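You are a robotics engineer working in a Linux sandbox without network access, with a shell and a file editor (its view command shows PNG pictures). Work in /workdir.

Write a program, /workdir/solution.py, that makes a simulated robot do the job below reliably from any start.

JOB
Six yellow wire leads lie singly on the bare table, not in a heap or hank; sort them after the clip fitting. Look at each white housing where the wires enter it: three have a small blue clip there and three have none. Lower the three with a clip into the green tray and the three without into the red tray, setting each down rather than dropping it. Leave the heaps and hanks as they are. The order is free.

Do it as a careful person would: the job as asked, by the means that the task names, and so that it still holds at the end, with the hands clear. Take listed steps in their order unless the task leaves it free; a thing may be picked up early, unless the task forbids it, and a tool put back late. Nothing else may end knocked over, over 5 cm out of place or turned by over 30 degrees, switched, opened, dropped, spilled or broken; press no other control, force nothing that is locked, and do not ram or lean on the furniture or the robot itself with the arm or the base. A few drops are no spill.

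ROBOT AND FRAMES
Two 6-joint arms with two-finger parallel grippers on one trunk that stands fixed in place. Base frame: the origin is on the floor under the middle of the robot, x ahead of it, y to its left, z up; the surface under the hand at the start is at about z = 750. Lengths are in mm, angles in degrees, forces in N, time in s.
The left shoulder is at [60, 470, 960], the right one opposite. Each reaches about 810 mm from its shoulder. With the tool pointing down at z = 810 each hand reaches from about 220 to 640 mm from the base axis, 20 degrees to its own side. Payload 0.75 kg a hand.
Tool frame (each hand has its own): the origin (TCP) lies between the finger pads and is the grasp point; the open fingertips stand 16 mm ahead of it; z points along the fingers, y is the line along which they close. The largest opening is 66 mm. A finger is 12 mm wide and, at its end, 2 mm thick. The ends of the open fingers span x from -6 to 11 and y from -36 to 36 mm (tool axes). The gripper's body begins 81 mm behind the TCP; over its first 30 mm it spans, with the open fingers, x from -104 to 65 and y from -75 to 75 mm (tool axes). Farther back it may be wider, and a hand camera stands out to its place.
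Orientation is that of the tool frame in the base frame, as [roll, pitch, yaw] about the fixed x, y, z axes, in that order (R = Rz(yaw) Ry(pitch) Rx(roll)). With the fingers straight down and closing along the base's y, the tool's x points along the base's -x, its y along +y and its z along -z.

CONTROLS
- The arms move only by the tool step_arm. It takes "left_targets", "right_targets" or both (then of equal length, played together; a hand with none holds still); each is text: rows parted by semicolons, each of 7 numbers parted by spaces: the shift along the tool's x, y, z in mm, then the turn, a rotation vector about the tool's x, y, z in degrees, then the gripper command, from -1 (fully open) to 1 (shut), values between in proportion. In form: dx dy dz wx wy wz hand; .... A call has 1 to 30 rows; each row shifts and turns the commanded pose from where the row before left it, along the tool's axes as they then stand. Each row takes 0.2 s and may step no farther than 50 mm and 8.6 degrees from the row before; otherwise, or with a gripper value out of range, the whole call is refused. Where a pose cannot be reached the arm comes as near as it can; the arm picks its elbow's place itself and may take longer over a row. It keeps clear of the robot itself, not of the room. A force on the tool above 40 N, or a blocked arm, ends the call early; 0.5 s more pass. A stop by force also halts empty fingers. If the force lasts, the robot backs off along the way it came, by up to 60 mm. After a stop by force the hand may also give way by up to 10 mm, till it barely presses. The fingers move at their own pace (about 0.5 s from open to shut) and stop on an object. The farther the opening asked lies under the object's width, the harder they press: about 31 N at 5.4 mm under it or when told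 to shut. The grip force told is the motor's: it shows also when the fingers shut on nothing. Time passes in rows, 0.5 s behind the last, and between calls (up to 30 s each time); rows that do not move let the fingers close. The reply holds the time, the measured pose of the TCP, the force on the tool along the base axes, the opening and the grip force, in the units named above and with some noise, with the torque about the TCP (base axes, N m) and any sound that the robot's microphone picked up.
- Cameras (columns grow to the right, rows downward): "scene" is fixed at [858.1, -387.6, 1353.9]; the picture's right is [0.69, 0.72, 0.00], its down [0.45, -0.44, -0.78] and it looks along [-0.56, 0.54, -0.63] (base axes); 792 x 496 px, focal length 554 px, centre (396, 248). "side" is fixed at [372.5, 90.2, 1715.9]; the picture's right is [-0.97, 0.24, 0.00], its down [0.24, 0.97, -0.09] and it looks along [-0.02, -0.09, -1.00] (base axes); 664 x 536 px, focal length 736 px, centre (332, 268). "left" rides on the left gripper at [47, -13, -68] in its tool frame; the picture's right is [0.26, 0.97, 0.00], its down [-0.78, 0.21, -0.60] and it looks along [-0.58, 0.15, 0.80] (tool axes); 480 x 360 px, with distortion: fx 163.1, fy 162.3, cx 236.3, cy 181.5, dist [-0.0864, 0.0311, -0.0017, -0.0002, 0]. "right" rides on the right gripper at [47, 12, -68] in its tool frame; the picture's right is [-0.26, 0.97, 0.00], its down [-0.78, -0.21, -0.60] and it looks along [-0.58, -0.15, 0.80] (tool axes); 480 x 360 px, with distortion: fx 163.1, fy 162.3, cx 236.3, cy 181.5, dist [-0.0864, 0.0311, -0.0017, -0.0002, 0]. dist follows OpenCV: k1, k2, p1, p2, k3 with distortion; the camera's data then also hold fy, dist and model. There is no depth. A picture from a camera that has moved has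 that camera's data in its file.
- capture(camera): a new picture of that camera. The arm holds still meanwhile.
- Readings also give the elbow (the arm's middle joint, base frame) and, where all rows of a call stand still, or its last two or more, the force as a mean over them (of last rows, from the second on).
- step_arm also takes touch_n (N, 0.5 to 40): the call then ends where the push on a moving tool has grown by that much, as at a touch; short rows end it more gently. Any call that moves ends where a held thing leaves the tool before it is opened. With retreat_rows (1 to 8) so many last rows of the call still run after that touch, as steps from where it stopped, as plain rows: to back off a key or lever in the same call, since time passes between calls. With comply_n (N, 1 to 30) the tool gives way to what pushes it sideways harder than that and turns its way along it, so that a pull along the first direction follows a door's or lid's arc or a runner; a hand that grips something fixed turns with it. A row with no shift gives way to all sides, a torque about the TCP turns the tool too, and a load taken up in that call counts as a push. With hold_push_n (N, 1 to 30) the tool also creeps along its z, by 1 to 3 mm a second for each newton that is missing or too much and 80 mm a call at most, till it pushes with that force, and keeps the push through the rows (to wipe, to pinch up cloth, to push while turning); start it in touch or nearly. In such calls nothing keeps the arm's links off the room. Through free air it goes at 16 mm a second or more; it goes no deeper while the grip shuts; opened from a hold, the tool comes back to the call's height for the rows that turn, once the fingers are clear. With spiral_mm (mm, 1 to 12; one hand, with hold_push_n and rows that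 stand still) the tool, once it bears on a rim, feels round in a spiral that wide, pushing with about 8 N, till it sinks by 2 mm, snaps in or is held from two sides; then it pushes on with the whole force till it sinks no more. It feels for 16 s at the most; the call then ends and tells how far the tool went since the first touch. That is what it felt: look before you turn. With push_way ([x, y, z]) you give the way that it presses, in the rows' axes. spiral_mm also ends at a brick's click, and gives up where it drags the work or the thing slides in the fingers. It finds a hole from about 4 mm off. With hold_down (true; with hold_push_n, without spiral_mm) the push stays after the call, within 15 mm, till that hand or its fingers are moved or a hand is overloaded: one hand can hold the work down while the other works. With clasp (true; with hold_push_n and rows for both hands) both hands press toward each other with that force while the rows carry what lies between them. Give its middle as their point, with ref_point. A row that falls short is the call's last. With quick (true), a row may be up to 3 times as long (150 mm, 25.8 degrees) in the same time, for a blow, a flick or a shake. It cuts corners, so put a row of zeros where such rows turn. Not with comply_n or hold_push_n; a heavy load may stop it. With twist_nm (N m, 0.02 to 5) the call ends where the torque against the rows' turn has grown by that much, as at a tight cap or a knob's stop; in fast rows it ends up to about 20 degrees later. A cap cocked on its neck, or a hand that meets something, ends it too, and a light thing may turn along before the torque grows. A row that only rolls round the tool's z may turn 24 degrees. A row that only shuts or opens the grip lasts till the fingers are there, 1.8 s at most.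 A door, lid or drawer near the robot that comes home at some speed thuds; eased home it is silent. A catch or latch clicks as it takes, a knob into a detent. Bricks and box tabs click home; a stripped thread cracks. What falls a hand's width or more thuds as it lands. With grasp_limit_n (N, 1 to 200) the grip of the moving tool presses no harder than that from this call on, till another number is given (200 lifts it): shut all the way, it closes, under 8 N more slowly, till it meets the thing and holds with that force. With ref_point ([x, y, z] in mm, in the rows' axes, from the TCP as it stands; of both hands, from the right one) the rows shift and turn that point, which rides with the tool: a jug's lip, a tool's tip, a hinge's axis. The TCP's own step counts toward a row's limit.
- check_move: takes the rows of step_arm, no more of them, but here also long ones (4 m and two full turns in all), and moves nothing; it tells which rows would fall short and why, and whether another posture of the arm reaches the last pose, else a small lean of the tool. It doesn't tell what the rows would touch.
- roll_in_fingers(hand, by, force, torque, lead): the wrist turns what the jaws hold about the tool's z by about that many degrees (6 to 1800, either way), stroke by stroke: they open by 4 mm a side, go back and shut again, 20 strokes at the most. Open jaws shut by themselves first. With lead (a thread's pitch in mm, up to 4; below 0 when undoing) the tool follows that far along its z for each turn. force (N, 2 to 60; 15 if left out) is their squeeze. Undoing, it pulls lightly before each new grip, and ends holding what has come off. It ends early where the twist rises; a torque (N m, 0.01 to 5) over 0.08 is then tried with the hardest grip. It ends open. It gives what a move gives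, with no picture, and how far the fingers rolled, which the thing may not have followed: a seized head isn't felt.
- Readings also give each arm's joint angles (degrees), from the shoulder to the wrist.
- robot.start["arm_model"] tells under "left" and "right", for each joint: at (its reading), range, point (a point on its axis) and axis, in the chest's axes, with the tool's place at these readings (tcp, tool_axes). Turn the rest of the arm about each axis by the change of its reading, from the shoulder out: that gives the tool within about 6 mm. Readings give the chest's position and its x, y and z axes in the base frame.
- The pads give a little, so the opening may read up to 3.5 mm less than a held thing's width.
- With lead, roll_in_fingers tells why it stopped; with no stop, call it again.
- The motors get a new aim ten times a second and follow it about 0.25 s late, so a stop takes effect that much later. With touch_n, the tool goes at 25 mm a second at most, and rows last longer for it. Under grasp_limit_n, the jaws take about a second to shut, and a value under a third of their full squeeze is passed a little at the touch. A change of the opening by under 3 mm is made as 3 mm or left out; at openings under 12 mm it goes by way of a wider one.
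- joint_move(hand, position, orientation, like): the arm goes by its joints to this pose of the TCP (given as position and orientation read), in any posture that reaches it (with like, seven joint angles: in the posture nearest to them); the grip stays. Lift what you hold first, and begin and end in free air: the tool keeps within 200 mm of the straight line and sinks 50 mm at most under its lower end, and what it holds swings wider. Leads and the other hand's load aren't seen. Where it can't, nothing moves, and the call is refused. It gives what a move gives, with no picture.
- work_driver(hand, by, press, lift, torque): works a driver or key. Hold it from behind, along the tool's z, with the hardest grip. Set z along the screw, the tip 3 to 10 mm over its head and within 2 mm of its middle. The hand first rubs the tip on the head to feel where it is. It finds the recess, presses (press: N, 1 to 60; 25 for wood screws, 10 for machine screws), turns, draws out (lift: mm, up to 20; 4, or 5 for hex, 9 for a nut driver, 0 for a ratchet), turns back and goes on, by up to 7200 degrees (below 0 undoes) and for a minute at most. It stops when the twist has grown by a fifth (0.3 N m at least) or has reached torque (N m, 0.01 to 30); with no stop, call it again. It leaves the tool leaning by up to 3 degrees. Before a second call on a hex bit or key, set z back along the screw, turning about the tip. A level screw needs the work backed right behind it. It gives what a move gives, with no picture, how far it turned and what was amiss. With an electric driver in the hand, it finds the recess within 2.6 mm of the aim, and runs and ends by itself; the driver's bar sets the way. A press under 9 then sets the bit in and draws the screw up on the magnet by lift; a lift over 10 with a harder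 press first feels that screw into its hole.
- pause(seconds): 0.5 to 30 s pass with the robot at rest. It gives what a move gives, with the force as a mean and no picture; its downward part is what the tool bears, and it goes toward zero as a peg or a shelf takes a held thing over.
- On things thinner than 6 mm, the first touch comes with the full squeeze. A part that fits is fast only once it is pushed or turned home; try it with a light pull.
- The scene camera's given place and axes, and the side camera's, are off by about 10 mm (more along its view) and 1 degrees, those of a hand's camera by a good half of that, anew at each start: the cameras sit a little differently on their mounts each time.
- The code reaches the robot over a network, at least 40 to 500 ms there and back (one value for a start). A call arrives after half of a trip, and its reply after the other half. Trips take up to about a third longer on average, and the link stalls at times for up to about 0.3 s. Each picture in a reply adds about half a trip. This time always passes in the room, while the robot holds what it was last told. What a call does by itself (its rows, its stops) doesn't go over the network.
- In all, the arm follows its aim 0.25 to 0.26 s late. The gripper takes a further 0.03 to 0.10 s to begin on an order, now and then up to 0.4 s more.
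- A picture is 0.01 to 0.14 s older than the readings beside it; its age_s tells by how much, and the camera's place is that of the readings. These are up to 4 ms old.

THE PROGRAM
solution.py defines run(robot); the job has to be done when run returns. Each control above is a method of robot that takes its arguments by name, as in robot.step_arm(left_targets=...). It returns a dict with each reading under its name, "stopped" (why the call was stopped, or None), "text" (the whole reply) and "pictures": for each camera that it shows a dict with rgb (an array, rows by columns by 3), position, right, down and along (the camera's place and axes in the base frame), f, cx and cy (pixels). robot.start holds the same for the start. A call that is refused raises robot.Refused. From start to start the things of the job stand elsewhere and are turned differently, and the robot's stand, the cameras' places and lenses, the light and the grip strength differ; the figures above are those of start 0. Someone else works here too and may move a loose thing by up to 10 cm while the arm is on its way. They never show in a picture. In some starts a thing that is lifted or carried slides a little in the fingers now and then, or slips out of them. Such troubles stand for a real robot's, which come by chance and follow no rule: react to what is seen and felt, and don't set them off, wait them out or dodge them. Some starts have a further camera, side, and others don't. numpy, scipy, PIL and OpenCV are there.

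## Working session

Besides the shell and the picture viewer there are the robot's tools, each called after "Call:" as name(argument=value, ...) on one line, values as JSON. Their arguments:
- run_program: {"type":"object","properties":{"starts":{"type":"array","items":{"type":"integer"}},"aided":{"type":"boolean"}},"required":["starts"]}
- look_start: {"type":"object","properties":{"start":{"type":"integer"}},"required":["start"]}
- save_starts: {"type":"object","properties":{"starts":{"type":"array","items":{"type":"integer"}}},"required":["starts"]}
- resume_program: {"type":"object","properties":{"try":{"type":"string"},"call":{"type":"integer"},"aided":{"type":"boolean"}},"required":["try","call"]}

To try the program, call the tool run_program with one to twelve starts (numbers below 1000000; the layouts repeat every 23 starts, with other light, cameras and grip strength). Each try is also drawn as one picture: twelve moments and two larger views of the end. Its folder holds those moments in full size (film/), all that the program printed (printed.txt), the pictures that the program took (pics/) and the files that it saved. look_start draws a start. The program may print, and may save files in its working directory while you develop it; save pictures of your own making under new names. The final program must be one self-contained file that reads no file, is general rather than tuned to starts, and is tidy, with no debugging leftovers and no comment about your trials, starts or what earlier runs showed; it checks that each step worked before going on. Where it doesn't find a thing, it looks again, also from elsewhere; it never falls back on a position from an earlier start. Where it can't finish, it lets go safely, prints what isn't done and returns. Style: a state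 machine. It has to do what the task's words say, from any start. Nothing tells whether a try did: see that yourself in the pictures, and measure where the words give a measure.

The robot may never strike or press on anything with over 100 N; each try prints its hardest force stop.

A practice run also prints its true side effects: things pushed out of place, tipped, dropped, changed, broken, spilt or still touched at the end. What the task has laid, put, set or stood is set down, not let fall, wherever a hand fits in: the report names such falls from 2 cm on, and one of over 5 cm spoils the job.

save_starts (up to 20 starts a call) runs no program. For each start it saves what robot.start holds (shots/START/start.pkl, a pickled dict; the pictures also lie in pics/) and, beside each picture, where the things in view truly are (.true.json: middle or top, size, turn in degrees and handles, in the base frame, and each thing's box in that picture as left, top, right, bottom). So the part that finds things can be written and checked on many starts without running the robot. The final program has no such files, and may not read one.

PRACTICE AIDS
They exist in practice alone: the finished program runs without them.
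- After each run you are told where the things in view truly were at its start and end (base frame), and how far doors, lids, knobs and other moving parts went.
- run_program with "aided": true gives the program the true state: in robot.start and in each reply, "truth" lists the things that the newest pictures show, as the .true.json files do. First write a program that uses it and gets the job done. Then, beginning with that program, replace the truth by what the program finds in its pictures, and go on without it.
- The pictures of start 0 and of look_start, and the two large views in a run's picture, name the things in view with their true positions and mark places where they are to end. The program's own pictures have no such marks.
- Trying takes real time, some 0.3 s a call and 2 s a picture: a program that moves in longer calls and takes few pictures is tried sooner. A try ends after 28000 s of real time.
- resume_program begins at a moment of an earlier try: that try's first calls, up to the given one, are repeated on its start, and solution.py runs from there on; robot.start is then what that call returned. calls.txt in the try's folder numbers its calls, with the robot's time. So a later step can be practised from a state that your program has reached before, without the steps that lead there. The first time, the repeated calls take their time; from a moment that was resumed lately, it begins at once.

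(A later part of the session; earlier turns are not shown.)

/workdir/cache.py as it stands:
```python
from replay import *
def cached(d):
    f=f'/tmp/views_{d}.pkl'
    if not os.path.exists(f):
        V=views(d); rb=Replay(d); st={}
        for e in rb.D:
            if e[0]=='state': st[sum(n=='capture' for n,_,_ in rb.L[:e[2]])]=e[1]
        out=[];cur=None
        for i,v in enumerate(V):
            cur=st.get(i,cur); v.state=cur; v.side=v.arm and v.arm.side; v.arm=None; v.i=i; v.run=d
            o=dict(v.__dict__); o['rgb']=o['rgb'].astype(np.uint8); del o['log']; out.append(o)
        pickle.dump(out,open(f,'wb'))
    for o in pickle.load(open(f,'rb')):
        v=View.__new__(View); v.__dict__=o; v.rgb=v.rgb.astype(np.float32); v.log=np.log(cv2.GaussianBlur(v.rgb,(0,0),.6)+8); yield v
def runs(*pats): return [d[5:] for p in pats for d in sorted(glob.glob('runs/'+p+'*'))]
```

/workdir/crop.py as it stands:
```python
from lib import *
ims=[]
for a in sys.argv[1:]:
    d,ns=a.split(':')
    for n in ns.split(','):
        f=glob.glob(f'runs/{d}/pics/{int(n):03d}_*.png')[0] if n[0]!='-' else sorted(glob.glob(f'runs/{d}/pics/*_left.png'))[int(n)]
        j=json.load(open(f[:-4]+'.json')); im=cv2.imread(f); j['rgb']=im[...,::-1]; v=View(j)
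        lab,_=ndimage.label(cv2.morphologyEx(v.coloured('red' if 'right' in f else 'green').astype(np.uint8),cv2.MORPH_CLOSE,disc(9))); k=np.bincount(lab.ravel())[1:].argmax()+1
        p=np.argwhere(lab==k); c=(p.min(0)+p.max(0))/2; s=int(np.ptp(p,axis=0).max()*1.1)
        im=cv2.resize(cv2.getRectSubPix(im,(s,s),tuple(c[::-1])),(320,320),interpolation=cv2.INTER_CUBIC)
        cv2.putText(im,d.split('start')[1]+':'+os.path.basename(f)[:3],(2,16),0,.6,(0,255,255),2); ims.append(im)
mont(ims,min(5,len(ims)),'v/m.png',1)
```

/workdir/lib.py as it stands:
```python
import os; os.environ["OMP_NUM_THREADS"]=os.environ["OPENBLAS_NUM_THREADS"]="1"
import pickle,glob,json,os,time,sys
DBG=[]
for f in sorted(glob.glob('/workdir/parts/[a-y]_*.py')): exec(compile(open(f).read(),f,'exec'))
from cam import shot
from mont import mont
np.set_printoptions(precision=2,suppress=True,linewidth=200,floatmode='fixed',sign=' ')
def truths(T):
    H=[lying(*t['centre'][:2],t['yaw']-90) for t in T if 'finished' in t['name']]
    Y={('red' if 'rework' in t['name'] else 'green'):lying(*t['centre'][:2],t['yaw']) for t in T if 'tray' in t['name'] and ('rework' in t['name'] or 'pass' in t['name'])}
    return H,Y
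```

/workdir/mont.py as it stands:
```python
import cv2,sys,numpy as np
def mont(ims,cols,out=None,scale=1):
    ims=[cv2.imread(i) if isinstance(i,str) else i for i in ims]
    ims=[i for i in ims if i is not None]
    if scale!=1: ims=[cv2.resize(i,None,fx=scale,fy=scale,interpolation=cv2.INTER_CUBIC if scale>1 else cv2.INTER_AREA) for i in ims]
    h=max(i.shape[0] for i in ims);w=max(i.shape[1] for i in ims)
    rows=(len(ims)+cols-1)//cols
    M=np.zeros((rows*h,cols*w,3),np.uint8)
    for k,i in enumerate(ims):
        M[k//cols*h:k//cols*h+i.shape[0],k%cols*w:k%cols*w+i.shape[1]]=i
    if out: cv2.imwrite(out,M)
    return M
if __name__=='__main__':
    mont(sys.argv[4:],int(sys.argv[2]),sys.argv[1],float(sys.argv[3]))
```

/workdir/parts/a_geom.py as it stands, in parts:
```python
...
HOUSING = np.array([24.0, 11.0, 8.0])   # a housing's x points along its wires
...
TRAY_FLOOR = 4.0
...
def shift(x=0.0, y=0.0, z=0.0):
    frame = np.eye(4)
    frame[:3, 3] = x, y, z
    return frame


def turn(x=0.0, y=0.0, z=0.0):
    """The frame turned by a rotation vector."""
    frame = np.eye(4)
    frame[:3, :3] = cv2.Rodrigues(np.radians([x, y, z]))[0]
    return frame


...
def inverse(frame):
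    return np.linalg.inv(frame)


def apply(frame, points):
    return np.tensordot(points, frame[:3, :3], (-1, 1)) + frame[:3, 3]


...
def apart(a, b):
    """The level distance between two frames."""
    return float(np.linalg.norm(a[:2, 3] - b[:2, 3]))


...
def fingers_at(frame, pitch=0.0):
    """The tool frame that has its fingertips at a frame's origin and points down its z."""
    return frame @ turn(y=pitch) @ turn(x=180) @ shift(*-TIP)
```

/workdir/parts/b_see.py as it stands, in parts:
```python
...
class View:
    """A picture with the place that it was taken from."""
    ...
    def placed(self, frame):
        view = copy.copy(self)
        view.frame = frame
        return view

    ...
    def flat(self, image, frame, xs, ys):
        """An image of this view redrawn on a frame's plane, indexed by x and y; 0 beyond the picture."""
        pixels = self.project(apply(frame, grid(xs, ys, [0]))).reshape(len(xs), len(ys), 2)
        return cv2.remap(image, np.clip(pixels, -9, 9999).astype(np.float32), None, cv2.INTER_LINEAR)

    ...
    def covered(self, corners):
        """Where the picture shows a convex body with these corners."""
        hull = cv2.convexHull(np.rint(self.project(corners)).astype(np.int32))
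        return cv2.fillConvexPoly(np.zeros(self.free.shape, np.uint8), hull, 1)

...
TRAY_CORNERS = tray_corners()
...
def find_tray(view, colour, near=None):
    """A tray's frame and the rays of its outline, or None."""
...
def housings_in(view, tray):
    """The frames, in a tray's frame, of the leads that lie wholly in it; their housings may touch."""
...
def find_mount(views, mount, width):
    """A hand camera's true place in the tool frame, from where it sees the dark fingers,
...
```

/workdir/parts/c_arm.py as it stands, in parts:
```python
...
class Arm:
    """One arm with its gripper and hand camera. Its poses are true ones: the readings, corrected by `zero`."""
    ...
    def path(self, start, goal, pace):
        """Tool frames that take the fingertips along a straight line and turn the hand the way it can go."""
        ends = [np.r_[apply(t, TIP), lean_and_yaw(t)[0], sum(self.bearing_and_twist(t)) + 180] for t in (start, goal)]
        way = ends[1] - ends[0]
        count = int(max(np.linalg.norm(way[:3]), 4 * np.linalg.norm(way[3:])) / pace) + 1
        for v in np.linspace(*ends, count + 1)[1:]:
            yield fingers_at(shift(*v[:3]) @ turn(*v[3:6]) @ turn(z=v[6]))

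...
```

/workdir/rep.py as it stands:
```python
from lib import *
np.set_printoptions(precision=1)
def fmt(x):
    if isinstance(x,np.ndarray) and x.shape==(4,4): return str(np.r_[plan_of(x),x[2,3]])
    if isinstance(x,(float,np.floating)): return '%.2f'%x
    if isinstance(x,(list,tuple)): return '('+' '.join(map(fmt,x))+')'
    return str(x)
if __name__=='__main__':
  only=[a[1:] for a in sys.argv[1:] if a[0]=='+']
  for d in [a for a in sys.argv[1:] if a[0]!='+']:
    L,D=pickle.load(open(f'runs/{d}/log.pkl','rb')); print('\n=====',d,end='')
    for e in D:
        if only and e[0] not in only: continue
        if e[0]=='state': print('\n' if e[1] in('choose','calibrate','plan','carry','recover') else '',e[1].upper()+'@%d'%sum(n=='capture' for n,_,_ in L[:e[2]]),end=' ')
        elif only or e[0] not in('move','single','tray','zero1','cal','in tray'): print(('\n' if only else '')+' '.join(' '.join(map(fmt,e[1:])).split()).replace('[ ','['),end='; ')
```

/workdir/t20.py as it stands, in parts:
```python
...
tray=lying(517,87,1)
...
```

View /workdir/v/m.png

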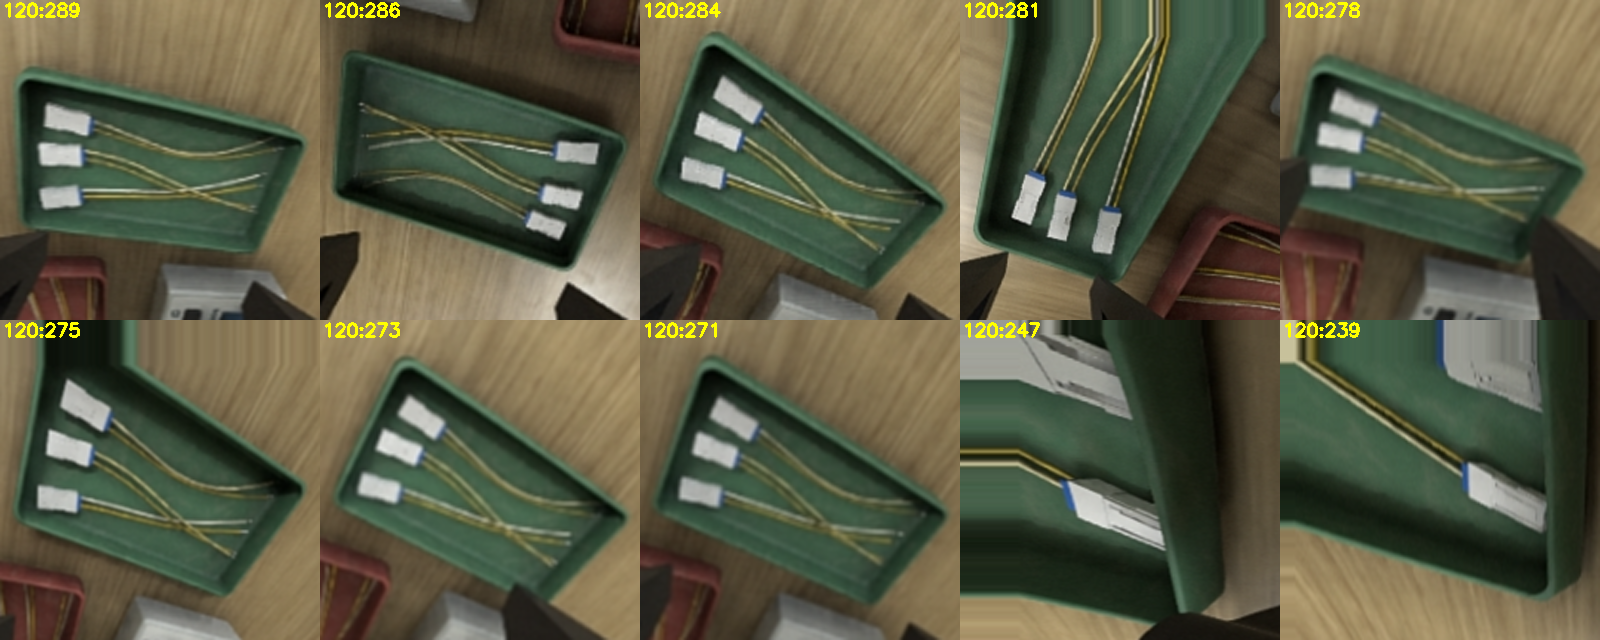

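```bash
cd /workdir && python3 rep.py 030_start119 | tail -40; cat runs/030_start119/printed.txt;  python3 rep.py 030_start119 "+in tray"; echo; python3 rep.py 030_start112 | tail -40; cat runs/030_start112/printed.txt; python3 rep.py 030_start112 "+in tray"; python3 crop.py 030_start119:-1,-2,-3,-4,-5,-7,-8,-9,-12,-13
```

```text
===== 030_start119 SURVEY@0 
 CALIBRATE@1 [-0.0 0.1 -0.5 -1.9 0.8 -3.0] [0.5 1.6 3.3] (5 6) (4 3 1) 1.00; 
 CALIBRATE@7 [-0.0 -0.1 -0.2 0.2 0.0 -4.8] [0.6 1.8 2.2] (6 4) (3 5 6 1 1) 1.00; 
 CALIBRATE@13 
 CHOOSE@13  INSPECT@13 [232.0 -87.0 -89.5 750.0] 0.23 -8.37;  READ_CLIP@14 [233.1 -86.3 -89.5 750.0] 0.39 0.00 0.26 [-0.6 1.1 -0.0]; 
 PLAN@15 37.54 0 26 [-0.1 8.0 0.0] [-62.7 21.0 3.0 4.0] [0.1 0.1] -8.37;  GRASP@15 [0.3 -0.2 3.7]; 
 CARRY@16  LINE_UP@16 [-0.8 1.3 0.1];  SET_DOWN@17 [-0.7 0.8 0.3];  VERIFY@17 
 CHOOSE@18  INSPECT@18 [291.9 -86.9 -89.5 750.0] 0.18 6.71;  READ_CLIP@19 [293.6 -86.1 -89.4 750.0] 0.39 0.00 0.26 [-0.8 1.8 0.1]; 
 PLAN@20 22.13 0 26 [-0.0 0.0 0.0] [-62.9 -21.0 -1.3 4.0] [0.1 -0.1] 6.62;  GRASP@20 [1.5 -0.5 1.5]; 
 CARRY@21  LINE_UP@21 [-0.5 2.2 0.1];  SET_DOWN@22 [-0.7 1.4 1.7];  VERIFY@22 
 CHOOSE@23  INSPECT@23 [352.1 -87.3 -89.5 750.0] 0.26 2.53;  READ_CLIP@24 [353.3 -86.0 -88.5 750.0] 0.39 0.00 0.27 [-1.4 1.2 0.9]; 
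 PLAN@25 44.28 0 20 [0.2 -8.0 0.0] [-62.8 3.0 -2.4 4.0] [0.1 0.0] 1.62;  GRASP@25 [-0.1 -1.4 3.9]; 
 CARRY@26  LINE_UP@26 [0.0 1.2 0.5];  SET_DOWN@27 [4.2 4.3 -0.4];  VERIFY@27 
 CHOOSE@28  INSPECT@28 [293.5 133.5 -89.5 750.0] 0.22 5.88;  READ_CLIP@29 [292.9 131.5 -89.4 750.0] 0.34 23.50 0.26 [2.0 -0.6 0.1]; 
 PLAN@30 28.84 0 26 [-0.0 0.0 0.0] [63.0 21.0 179.5 4.0] [0.1 -0.1] 5.79;  GRASP@30 [1.5 0.1 3.4]; 
 CARRY@31  LINE_UP@31 [-0.9 0.3 -0.4];  SET_DOWN@32 [0.4 -0.6 0.8];  VERIFY@32 
 CHOOSE@33  INSPECT@33 [233.5 132.2 -89.5 750.0] 0.26 -0.84;  READ_CLIP@34 [233.0 130.0 -87.3 750.0] 0.19 22.00 0.27 [2.2 -0.5 2.2]; 
 PLAN@35 47.14 0 26 [-0.4 8.0 0.0] [62.8 -21.0 177.7 4.0] [0.1 0.1] -3.02;  GRASP@35 [1.3 3.2 5.1]; 
 CARRY@36  LINE_UP@36 [-2.1 -5.1 -0.2];  SET_DOWN@37 [-0.0 1.5 0.9];  VERIFY@37 
 CHOOSE@38  INSPECT@38 [353.4 134.2 -89.5 750.0] 0.20 -12.44;  READ_CLIP@39 [353.2 132.6 -88.5 750.0] 0.31 21.75 0.24 [1.6 -0.2 0.9]; 
 PLAN@40 26.68 0 26 [-0.0 0.0 0.0] [61.8 -3.0 -167.4 4.0] [0.1 -0.0] -13.35;  GRASP@40 [-1.3 1.1 3.0]; 
 CARRY@41  LINE_UP@41 [1.0 0.2 -0.8];  SET_DOWN@42 [0.7 0.5 0.5];  VERIFY@42 
 CHOOSE@43  COUNT@43 Done: three leads with a clip lie in the green tray, three without in the red one.

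===== 030_start119
[-60.0 25.0 6.0 4.0] (0.29 -9.19); 
[-60.0 23.0 6.0 4.0] (0.28 -10.01); 
[-60.0 -17.0 -6.0 4.0] (0.29 5.04); 
[-59.0 23.0 6.0 4.0] (0.28 -10.01); 
[-60.0 -17.0 -6.0 4.0] (0.29 5.88); 
[-61.0 3.0 -6.0 4.0] (0.28 6.71); 
[62.0 21.0 -177.0 4.0] (0.18 3.37); 
[61.0 -23.0 177.0 4.0] (0.27 -1.68); 
[62.0 19.0 177.0 4.0] (0.19 7.54); 
[62.0 -6.0 -168.0 4.0] (0.22 -11.63); 
[63.0 19.0 174.0 4.0] (0.19 17.93); 
[61.0 -30.0 174.0 4.0] (0.26 -2.53); 
[63.0 19.0 174.0 4.0] (0.21 17.16); 
[62.0 -6.0 -168.0 4.0] (0.23 -10.82); 
[61.0 -31.0 174.0 4.0] (0.27 -3.37); 
[-59.0 21.0 6.0 4.0] (0.29 -10.82); 
[-60.0 0.0 -6.0 4.0] (0.29 7.54); 
[-61.0 -20.0 6.0 4.0] (0.29 -5.88); 

===== 030_start112 SURVEY@0 
 CALIBRATE@1 [0.0 -1.0 0.4 1.3 0.5 -0.5] [0.4 1.4 1.9] (4 6) (1 1 1 2) 1.00; 
 CALIBRATE@7 [-0.0 -0.1 -0.4 -0.4 -1.8 -0.8] [0.4 1.5 2.2] (6 5) (3 5 1 1) 1.00; 
 CALIBRATE@13 
 CHOOSE@13  INSPECT@13 [238.7 -85.9 -89.5 750.0] 0.20 -8.37;  READ_CLIP@14 [237.1 -85.7 -89.5 750.0] 0.39 0.00 0.26 [-0.2 -1.6 -0.0]; 
 PLAN@15 36.99 0 26 [-0.1 8.0 0.0] [-62.7 21.0 3.0 4.0] [0.1 0.1] -8.37;  GRASP@15 [0.1 -0.8 3.6]; 
 CARRY@16  LINE_UP@16 [-1.3 3.1 0.3];  SET_DOWN@17 [1.1 1.7 1.7];  VERIFY@17 
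 CHOOSE@18  INSPECT@18 [298.9 -86.4 -89.5 750.0] 0.17 6.71;  READ_CLIP@19 [297.7 -86.1 -89.2 750.0] 0.39 0.00 0.26 [-0.2 -1.2 0.3]; 
 PLAN@20 21.66 0 26 [-0.0 0.0 0.0] [-62.9 -21.0 -1.1 4.0] [0.1 -0.1] 6.44;  GRASP@20 [0.5 -2.0 1.4]; 
 CARRY@21  LINE_UP@21 [-1.0 2.3 0.1];  SET_DOWN@22 [0.1 0.3 1.8];  VERIFY@22 
 CHOOSE@23  INSPECT@23 [359.0 -87.2 -90.5 750.0] 0.25 3.37;  READ_CLIP@24 [357.7 -86.6 -89.1 750.0] 0.39 0.00 0.27 [-0.6 -1.4 1.5]; 
 PLAN@25 16.62 0 26 [-0.0 0.0 0.0] [-62.8 0.0 -1.9 4.0] [0.1 0.0] 1.91;  GRASP@25 [2.6 -1.3 2.0]; 
 CARRY@26  LINE_UP@26 [-0.6 0.9 0.5];  SET_DOWN@27 [3.0 3.6 0.9];  VERIFY@27 
 CHOOSE@28  INSPECT@28 [287.0 128.8 -89.5 750.0] 0.19 5.04;  READ_CLIP@29 [287.4 129.4 -89.8 750.0] 0.31 21.50 0.25 [-0.5 0.4 -0.4]; 
 PLAN@30 27.74 0 26 [-0.0 0.0 0.0] [-63.0 -21.0 -0.1 4.0] [0.1 -0.1] 5.41;  GRASP@30 [1.9 -1.1 4.1]; 
 CARRY@31  LINE_UP@31 [-5.6 3.6 2.1];  SET_DOWN@32 [2.6 -1.1 3.1];  VERIFY@32 
 CHOOSE@33  INSPECT@33 [226.7 128.9 -90.5 750.0] 0.25 -0.84;  READ_CLIP@34 [227.3 128.9 -87.5 750.0] 0.10 21.00 0.26 [0.0 0.6 3.1]; 
 PLAN@35 44.92 0 26 [-0.4 8.0 0.0] [-62.9 21.0 -1.4 4.0] [0.1 0.1] -3.93;  GRASP@35 [1.4 0.2 5.4]; 
 CARRY@36  LINE_UP@36 [-6.5 2.2 -0.1];  SET_DOWN@37 [3.0 -1.4 3.9];  VERIFY@37 
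 CHOOSE@38  INSPECT@38 [347.7 127.9 -89.5 750.0] 0.17 -13.24;  READ_CLIP@39 [347.5 129.1 -91.1 750.0] 0.27 23.75 0.23 [-1.1 -0.2 -1.6]; 
 PLAN@40 25.34 0 26 [0.0 0.0 0.0] [-61.9 0.0 11.6 4.0] [0.1 -0.0] -11.60;  GRASP@40 [1.5 -1.0 5.0]; 
 CARRY@41  LINE_UP@41 [-3.5 4.3 -0.4];  SET_DOWN@42 [0.9 0.5 0.8];  VERIFY@42 
 CHOOSE@43  COUNT@43 Done: three leads with a clip lie in the green tray, three without in the red one.

===== 030_start112
[-62.0 24.0 6.0 4.0] (0.29 -12.44); 
[-62.0 22.0 6.0 4.0] (0.28 -10.82); 
[-62.0 -20.0 -6.0 4.0] (0.29 10.82); 
[-62.0 22.0 6.0 4.0] (0.28 -10.01); 
[-63.0 -21.0 6.0 4.0] (0.27 0.84); 
[-61.0 0.0 -6.0 4.0] (0.28 5.88); 
[-64.0 -19.0 -6.0 4.0] (0.18 10.01); 
[-63.0 19.0 -6.0 4.0] (0.28 -3.37); 
[-64.0 -19.0 -6.0 4.0] (0.17 17.16); 
[-62.0 19.0 -3.0 4.0] (0.24 -6.71); 
[-62.0 -1.0 12.0 4.0] (0.21 -12.44); 
[-61.0 -32.0 6.0 4.0] (0.16 12.44); 
[-62.0 18.0 -3.0 4.0] (0.25 -6.71); 
[-61.0 -1.0 6.0 4.0] (0.24 -7.54); 
[-60.0 -33.0 6.0 4.0] (0.19 11.63); 
[-63.0 21.0 6.0 4.0] (0.29 -10.82); 
[-62.0 -2.0 -6.0 4.0] (0.28 5.88); 
[-64.0 -22.0 6.0 4.0] (0.27 -0.84); Traceback (most recent call last):
  File "/workdir/crop.py", line 8, in <module>
    lab,_=ndimage.label(cv2.morphologyEx(v.coloured('red' if 'right' in f else 'green').astype(np.uint8),cv2.MORPH_CLOSE,disc(9))); k=np.bincount(lab.ravel())[1:].argmax()+1
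                                                                                                                                      ~~~~~~~~~~~~~~~~~~~~~~~~~~~~~~~~~~~^^
ValueError: attempt to get argmax of an empty sequence
```

View /workdir/v/m.png

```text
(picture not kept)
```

```bash
cd /workdir && cat > t30.py <<'E'
from lib import *
d=sys.argv[1]; side=sys.argv[2]; n=int(sys.argv[3])
fs=sorted(glob.glob(f'runs/{d}/pics/*_{side}.png'))[-n:]
ims=[]
for f in fs:
    im=cv2.imread(f); cv2.putText(im,os.path.basename(f)[:3],(2,16),0,.6,(0,255,255),2); ims.append(im)
mont(ims,4,'v/m.png',1)
E
python3 t30.py 029_start119 left 16; cat runs/029_start119/printed.txt; ls runs/029_start119
```

```text
Done: three leads with a clip lie in the green tray, three without in the red one.
calls.txt
film
film.png
pics
printed.txt
solution.py
```

View /workdir/v/m.png

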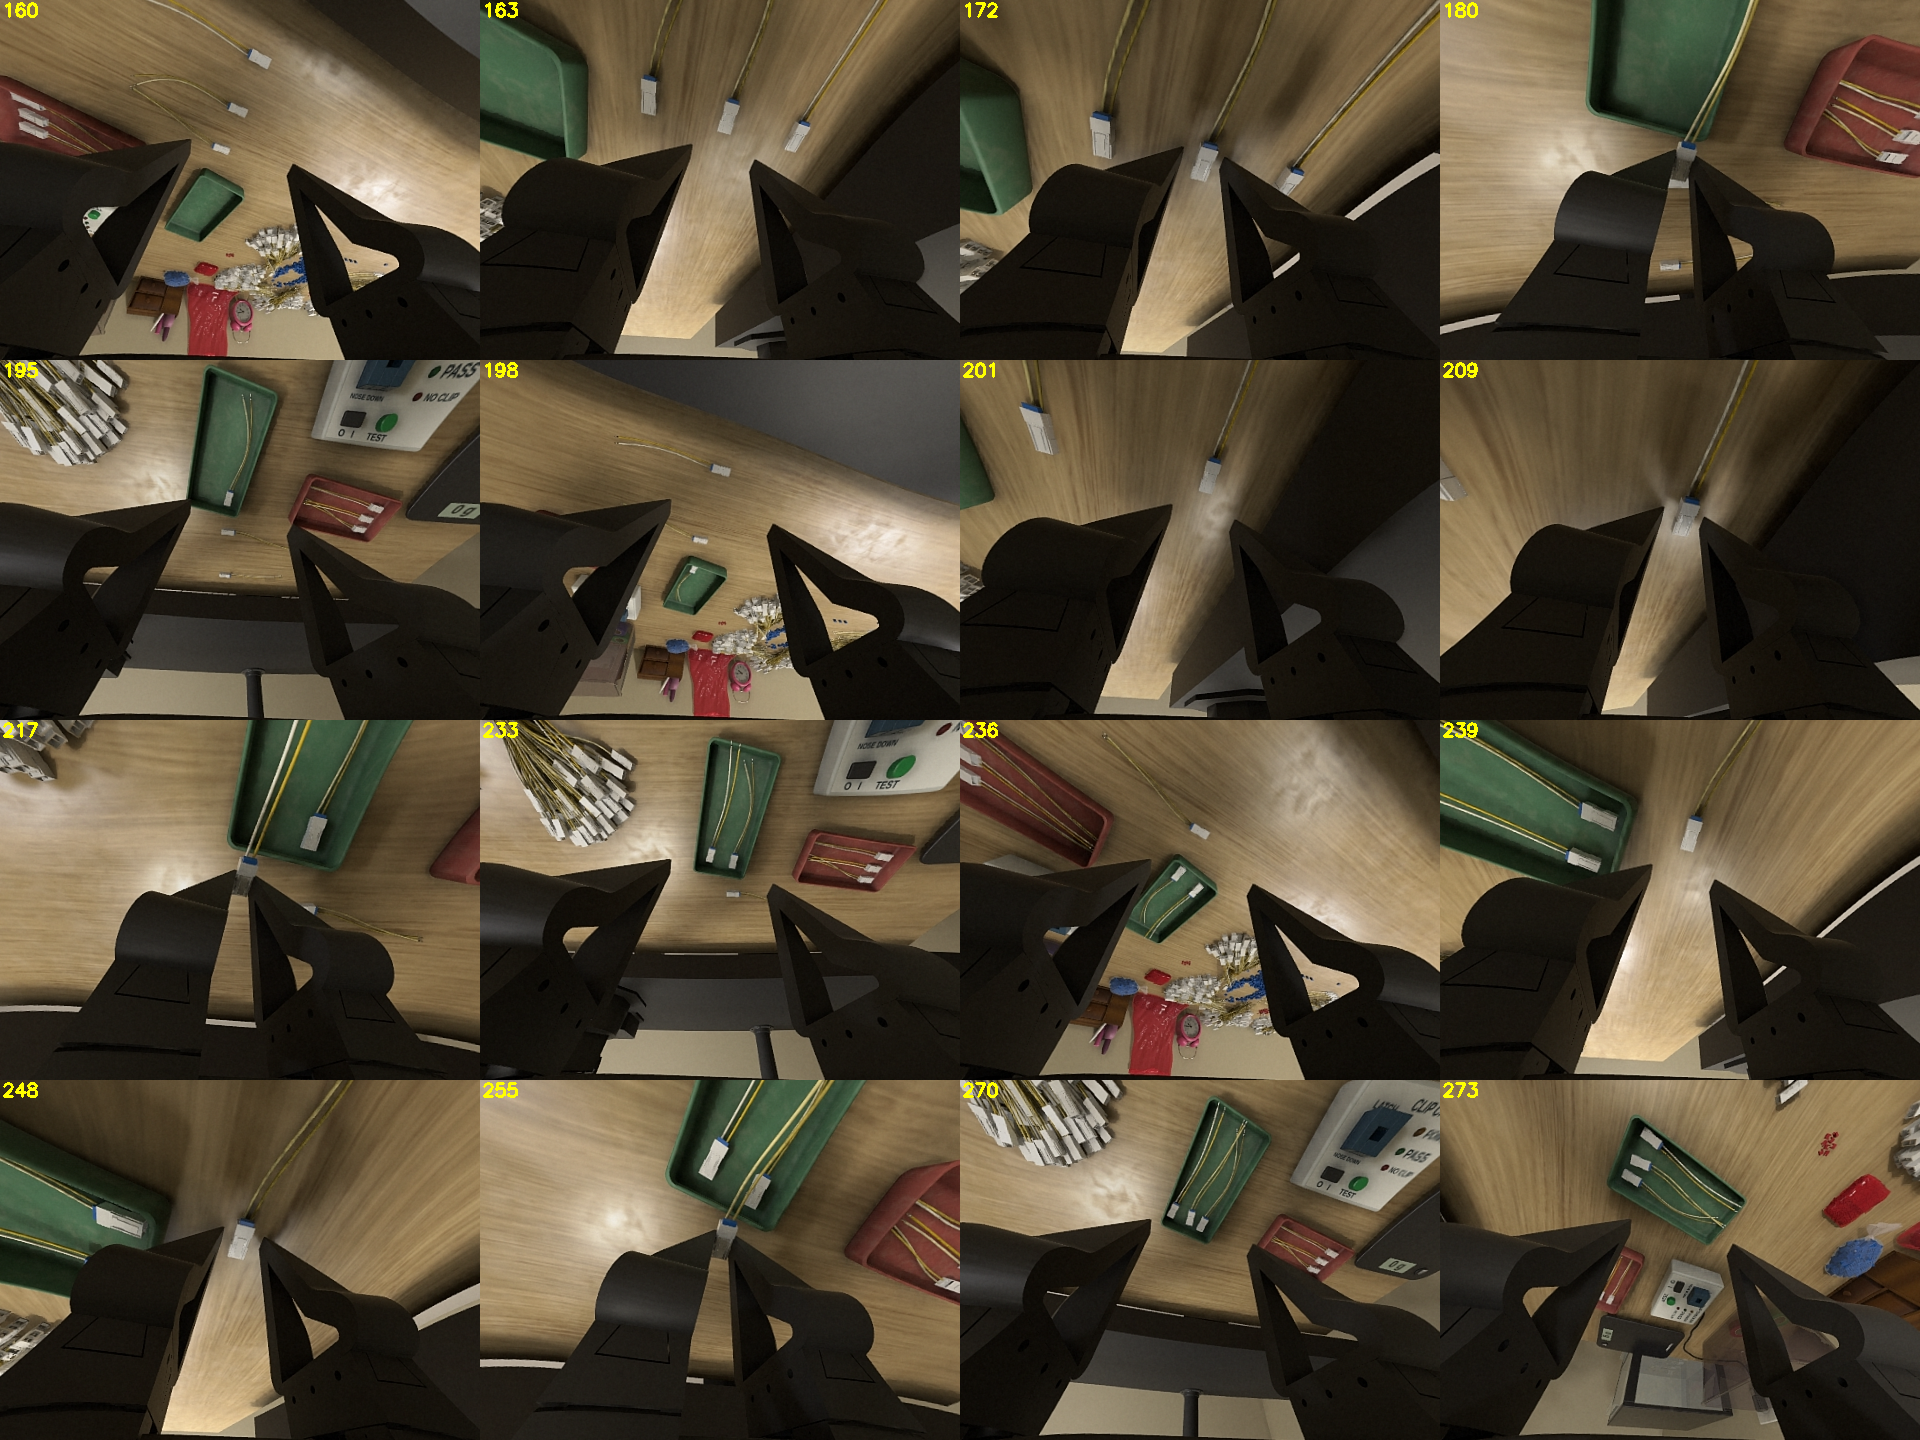

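```bash
cd /workdir && ls -d runs/*/log.pkl | tr '\n' ' '; cat t22.py; sed -n 1,12p runs/029_start119/calls.txt | cut -c1-250; cat runs/029_start119/pics/217_left.json
```

```text
runs/003_start0/log.pkl runs/004_start0/log.pkl runs/005_start0/log.pkl runs/006_start1/log.pkl runs/006_start3/log.pkl runs/006_start9/log.pkl runs/007_start1/log.pkl runs/008_start1/log.pkl runs/008_start16/log.pkl runs/008_start21/log.pkl runs/008_start4/log.pkl runs/008_start5/log.pkl runs/008_start8/log.pkl runs/009_start4/log.pkl runs/010_start21/log.pkl runs/010_start4/log.pkl runs/010_start8/log.pkl runs/011_start0/log.pkl runs/012_start0/log.pkl runs/013_start0/log.pkl runs/014_start0/log.pkl runs/015_start0/log.pkl runs/016_start1/log.pkl runs/016_start21/log.pkl runs/016_start4/log.pkl runs/016_start5/log.pkl runs/017_start25/log.pkl runs/017_start29/log.pkl runs/017_start30/log.pkl runs/017_start33/log.pkl runs/017_start34/log.pkl runs/017_start35/log.pkl runs/018_start36/log.pkl runs/018_start38/log.pkl runs/018_start42/log.pkl runs/019_start37/log.pkl runs/019_start41/log.pkl runs/020_start41/log.pkl runs/020_start44/log.pkl runs/021_start26/log.pkl runs/021_start31/log.pkl runs/021_start32/log.pkl runs/021_start39/log.pkl runs/021_start40/log.pkl runs/021_start41/log.pkl runs/021_start43/log.pkl runs/021_start45/log.pkl runs/023_start101/log.pkl runs/023_start108/log.pkl runs/024_start108/log.pkl runs/025_start108/log.pkl runs/025_start109/log.pkl runs/026_start103/log.pkl runs/026_start106/log.pkl runs/026_start108/log.pkl runs/026_start110/log.pkl runs/027_start101/log.pkl runs/027_start104/log.pkl runs/027_start106/log.pkl runs/027_start110/log.pkl runs/028_start101/log.pkl runs/028_start104/log.pkl runs/028_start106/log.pkl runs/028_start110/log.pkl runs/030_start112/log.pkl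 runs/030_start119/log.pkl runs/030_start120/log.pkl from cache import *
R=[]
for d in runs(*sys.argv[1:]):
    rb=Replay(d); D=rb.D; st=''
    for i,e in enumerate(D):
        if e[0]=='plan': b=e[5]
        if e[0]=='move': mv=e
        if e[0]=='touch' and st=='set_down': touch=e[1]; last=mv
        if e[0]=='state':
            st=e[1]
            if st=='verify':
                r=next(r for n,k,r in rb.L[e[2]:] if n=='capture'); H,Y=truths(r['truth'])
                tip=apply(last[2],TIP); tray=min(Y.values(),key=lambda t:np.linalg.norm(t[:3,3]-tip))
                if apply(inverse(tray),tip)[0]*b[0,3]<0: tray=tray@turn(z=180)
                h=min((inverse(tray)@h for h in H),key=lambda h:apart(h,b)); s=-np.sign(b[0,3])
                Rm=tray[:3,:3].T
                R.append((d[2:],last[1][0],np.r_[b[:2,3]*s,(Rm@(apply(last[3],TIP)-tip))[:2]*s,(Rm@touch)[:2]*s,(h[:2,3]-b[:2,3])*s]))
for side in 'lr':
    M=np.array([r[2] for r in R if r[1]==side]); print(side,len(M),'\n mean',M.mean(0),'\n sd  ',M.std(0),'\n max ',M.max(0),'\n min ',M.min(0))
    print(' corr',np.corrcoef(M[:,4],M[:,6])[0,1],np.corrcoef(M[:,5],M[:,7])[0,1])
for r in R:
    if r[2][6]>3.5 or abs(r[2][7])>5.5: print(*r)
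1 2.5 s step_arm
2 5.1 s step_arm
3 5.1 s capture
4 8.3 s step_arm
5 8.3 s capture
6 11.0 s step_arm
7 11.1 s capture
8 14.5 s step_arm
9 14.6 s capture
10 18.7 s step_arm
11 18.7 s capture
12 21.6 s step_arm
{"position": [416.7, 189.2, 885.4], "right": [0.0965, -0.9951, -0.0211], "down": [-0.9013, -0.0964, 0.4224], "along": [-0.4223, -0.0218, -0.9062], "f": 163.1, "cx": 236.3, "cy": 181.5, "fy": 162.3, "dist": [-0.0864, 0.0311, -0.0017, -0.0002, 0], "model": "radial", "age_s": 0.043}
```

```bash
cd /workdir && cat cache.py; cat > t31.py <<'E'
from lib import *
import types
S=[]
for p in '017 018 019 020 021 023 024 025 026 027 028 030'.split():
  for f in sorted(glob.glob(f'runs/{p}_*/log.pkl')):
    try: L,D=pickle.load(open(f,'rb'))
    except Exception as e: print(f,e); continue
    if 'arm_model' not in L[0][2]: continue
    rb=types.SimpleNamespace(start=L[0][2]); arms={}
    for side in('left','right'):
        try:
            a=Arm(rb,side); vs=[View(r['pictures'][side]) for n,k,r in L if n=='capture' and k['camera']==side][:6]
            a.mount,_=find_mount(vs,a.told_mount,66); arms[side]=a
        except Exception as e: print(f,side,e)
    for i,e in enumerate(D):
        if e[0]=='plan': plan=e
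        if e[0]=='state' and e[1]=='line_up':
            n,k,r=next(x for x in L[e[2]:] if x[0]=='capture'); side=k['camera']
            if side not in arms: continue
            nxt=[x for x in D[i+1:] if x[0]=='state'][:2]
            after=None
            if len(nxt)==2 and nxt[1][1]=='verify':
                after=next((x[2] for x in L[nxt[1][2]:] if x[0]=='capture'),None)
            touch=next((x[1] for x in D[i:] if x[0]=='touch'),None)
            S.append(dict(run=f.split('/')[1],side=side,pic=r['pictures'][side],mount=arms[side].mount,plan=plan,truth=after.get('truth') if after else None,before=r.get('truth'),touch=touch))
print(len(S)); pickle.dump(S,open('held.pkl','wb'))
E
python3 t31.py
cat > t32.py <<'E'
from lib import *
S=pickle.load(open('held.pkl','rb')); ims=[]
for s in S[::2]:
    v=View(s['pic']).placed(s['mount']); fr=inverse(fingers_at(np.eye(4),s['plan'][2]))
    im=v.flat(v.rgb,fr@shift(z=8),np.arange(25,-25,-.33),np.arange(12,-12,-.33)).astype(np.uint8)[...,::-1].copy()
    for x in(12,-12): r=int((25-x)/.33); im[r,:8]=(0,0,255); im[r,-8:]=(0,0,255)
    cv2.putText(im,str(s['plan'][2]),(2,12),0,.4,(0,255,255),1); ims.append(im)
mont(ims,22,'v/m.png',1)
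E
python3 t32.py
```

```text
from replay import *
def cached(d):
    f=f'/tmp/views_{d}.pkl'
    if not os.path.exists(f):
        V=views(d); rb=Replay(d); st={}
        for e in rb.D:
            if e[0]=='state': st[sum(n=='capture' for n,_,_ in rb.L[:e[2]])]=e[1]
        out=[];cur=None
        for i,v in enumerate(V):
            cur=st.get(i,cur); v.state=cur; v.side=v.arm and v.arm.side; v.arm=None; v.i=i; v.run=d
            o=dict(v.__dict__); o['rgb']=o['rgb'].astype(np.uint8); del o['log']; out.append(o)
        pickle.dump(out,open(f,'wb'))
    for o in pickle.load(open(f,'rb')):
        v=View.__new__(View); v.__dict__=o; v.rgb=v.rgb.astype(np.float32); v.log=np.log(cv2.GaussianBlur(v.rgb,(0,0),.6)+8); yield v
def runs(*pats): return [d[5:] for p in pats for d in sorted(glob.glob('runs/'+p+'*'))]
runs/027_start101/log.pkl left zero-size array to reduction operation maximum which has no identity
runs/027_start101/log.pkl right zero-size array to reduction operation maximum which has no identity
runs/027_start104/log.pkl left zero-size array to reduction operation maximum which has no identity
runs/027_start104/log.pkl right zero-size array to reduction operation maximum which has no identity
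runs/027_start106/log.pkl left zero-size array to reduction operation maximum which has no identity
runs/027_start106/log.pkl right zero-size array to reduction operation maximum which has no identity
runs/027_start110/log.pkl left zero-size array to reduction operation maximum which has no identity
runs/027_start110/log.pkl right zero-size array to reduction operation maximum which has no identity
200
```

View /workdir/v/m.png

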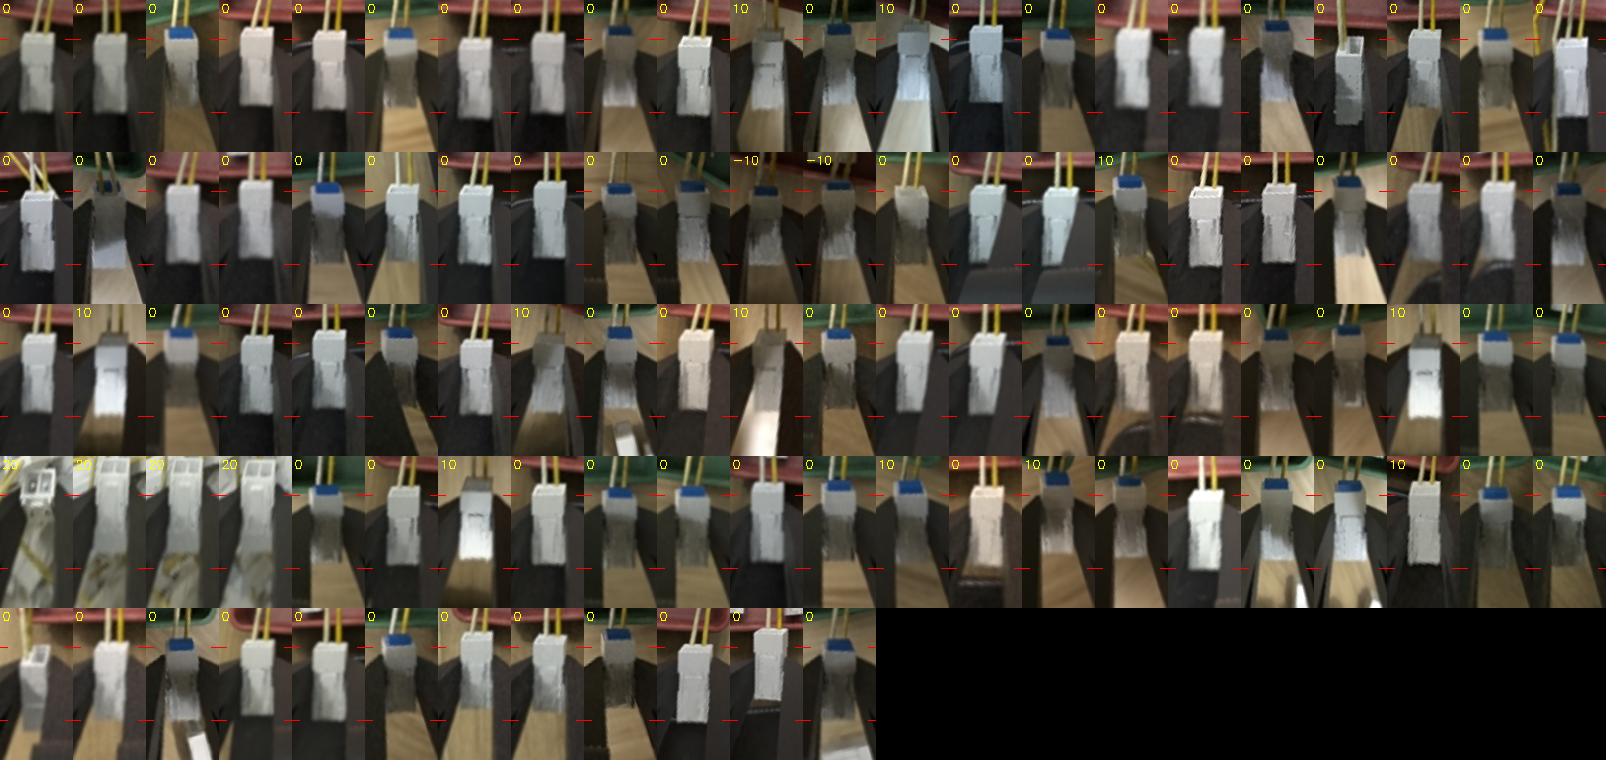

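```bash
cd /workdir && cat > t33.py <<'E'
from lib import *
def slid(view, frame):
    xs = np.arange(-24, 24.1, 0.5)
    profile = view.flat(view.log, frame @ shift(z=HOUSING[2]), xs, np.arange(-3, 3.1, 0.5)).mean(1)
    profile -= 0.7 * profile.mean(1, keepdims=True)
    edges = np.linalg.norm(ndimage.gaussian_filter1d(profile, 1.5, axis=0, order=1), axis=1)
    e=edges[48:] * edges[:-48]
    return xs[24:-24][np.argmax(e)], np.sqrt(e.max())
S=pickle.load(open('held.pkl','rb')); ims=[];R=[]
for n,s in enumerate(S):
    v=View(s['pic']).placed(s['mount']); fr=inverse(fingers_at(np.eye(4),s['plan'][2]))
    o,q=slid(v,fr)
    im=v.flat(v.rgb,fr@shift(z=8),np.arange(25,-25,-.33),np.arange(12,-12,-.33)).astype(np.uint8)[...,::-1].copy()
    for x in(12,-12): r=int((25-x-o)/.33); im[r,:18]=(0,0,255); im[r,-18:]=(0,0,255)
    cv2.putText(im,'%.1f %.2f'%(o,q),(2,12),0,.4,(0,255,255),1); ims.append(im)
    b=s['plan'][5]
    if s['truth'] and isinstance(b,np.ndarray) and b.shape==(4,4) and s['run'][:3] not in('023','028'):
        H,Y=truths(s['truth']); tray=Y.get('green' if s['side']=='left' else 'red')
        if tray is None: continue
        h=min((inverse(tray@turn(z=z))@h for h in H for z in(0,180)),key=lambda h:apart(h,b))
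        R.append((o,abs(b[0,3])-abs(h[0,3]),apart(h,b)))
R=np.array(R); R=R[R[:,2]<12]; print(len(R),R.mean(0),R.std(0),np.corrcoef(R.T)[0,1],np.polyfit(R[:,0],R[:,1],1),(R[:,1]-R[:,0]).std())
mont(ims,25,'v/m.png',1)
E
python3 t33.py
```

```text
112 [ 1.66  0.68  2.77] [ 1.91  1.73  1.58] 0.4344700783701929 [ 0.39  0.03] 1.9425658426551613
```

View /workdir/v/m.png

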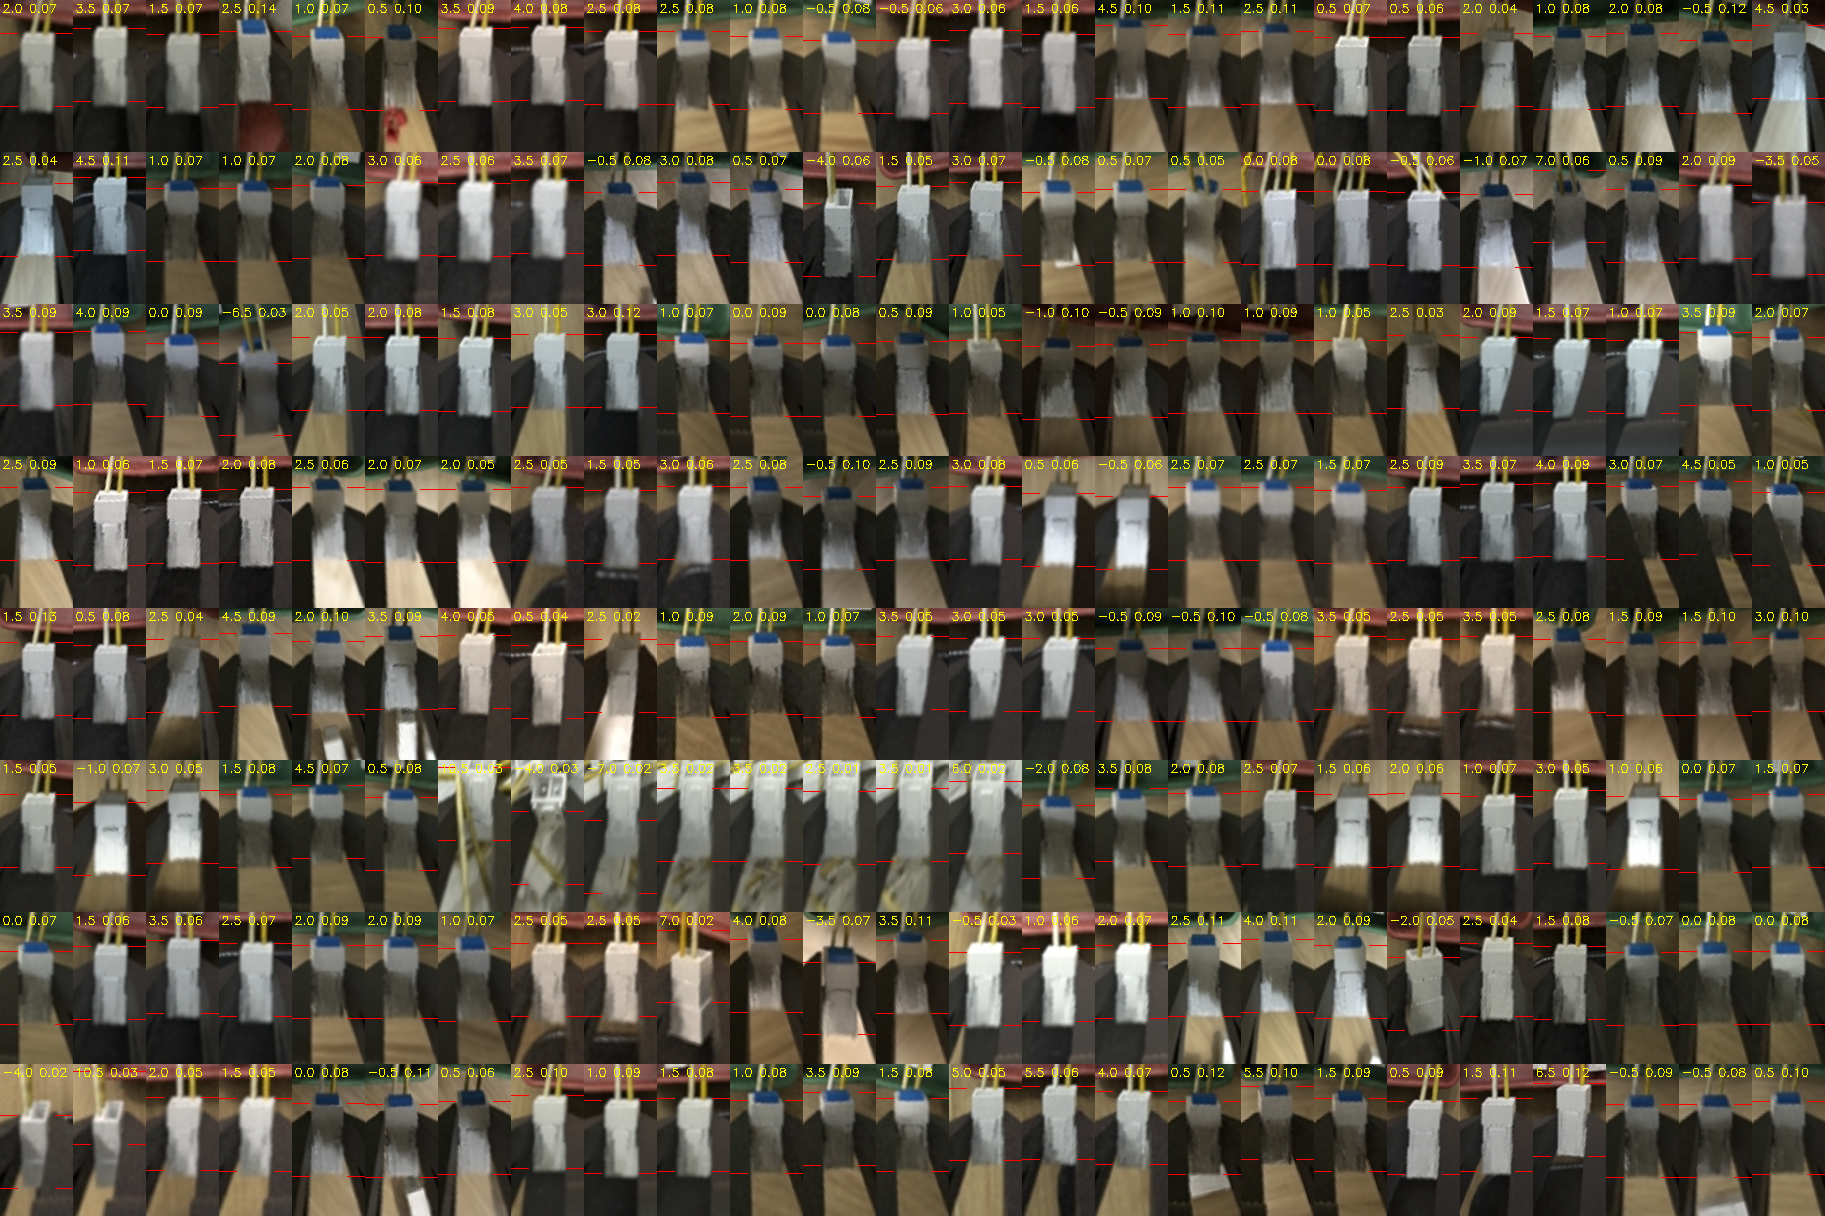

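```bash
cd /workdir && cat runs/029_start112/printed.txt; cat > t34.py <<'E'
from lib import *
d=sys.argv[1]; side=sys.argv[2]; c='green' if side=='left' else 'red'
ims=[]
for f in sorted(glob.glob(f'runs/{d}/pics/*_{side}.png'))[-int(sys.argv[3]):]:
    j=json.load(open(f[:-4]+'.json')); j['rgb']=cv2.imread(f)[...,::-1]; v=View(j)
    t=find_tray(v,c,v.frame)
    if t is None or v.frame[2,3]<920: continue
    tray=t[0]; xs, ys = np.arange(-83, 84), np.arange(-42, 43)
    opening = v.covered(apply(tray, TRAY_CORNERS[:20] * [0.97, 0.94, 1]))
    level = v.flat(v.log[..., 2] * opening, tray @ shift(z=TRAY_FLOOR + 6), xs, ys)
    white = np.clip((level - np.median(level[15:-15, 12:-12]) - 0.2) / 0.2, 0, 1)
    im=v.flat(v.rgb,tray@shift(z=10),xs,ys).astype(np.uint8)[...,::-1]
    im=cv2.resize(np.hstack([im,np.dstack([white*255]*3).astype(np.uint8)]),None,fx=2,fy=2)
    cv2.putText(im,os.path.basename(f)[:3]+' n=%d'%len(housings_in(v,tray)),(2,180),0,.6,(0,255,255),2); ims.append(im)
mont(ims,5,'v/m.png',1)
E
python3 t34.py 029_start112 left 12
```

```text
Trying again: the lead doesn't lie well in its tray
Trying again: a close look didn't show the housing
Trying again: a close look didn't show the housing
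Trying again: a close look didn't show the housing
Trying again: a close look didn't show the housing
Done: three leads with a clip lie in the green tray, three without in the red one.
```

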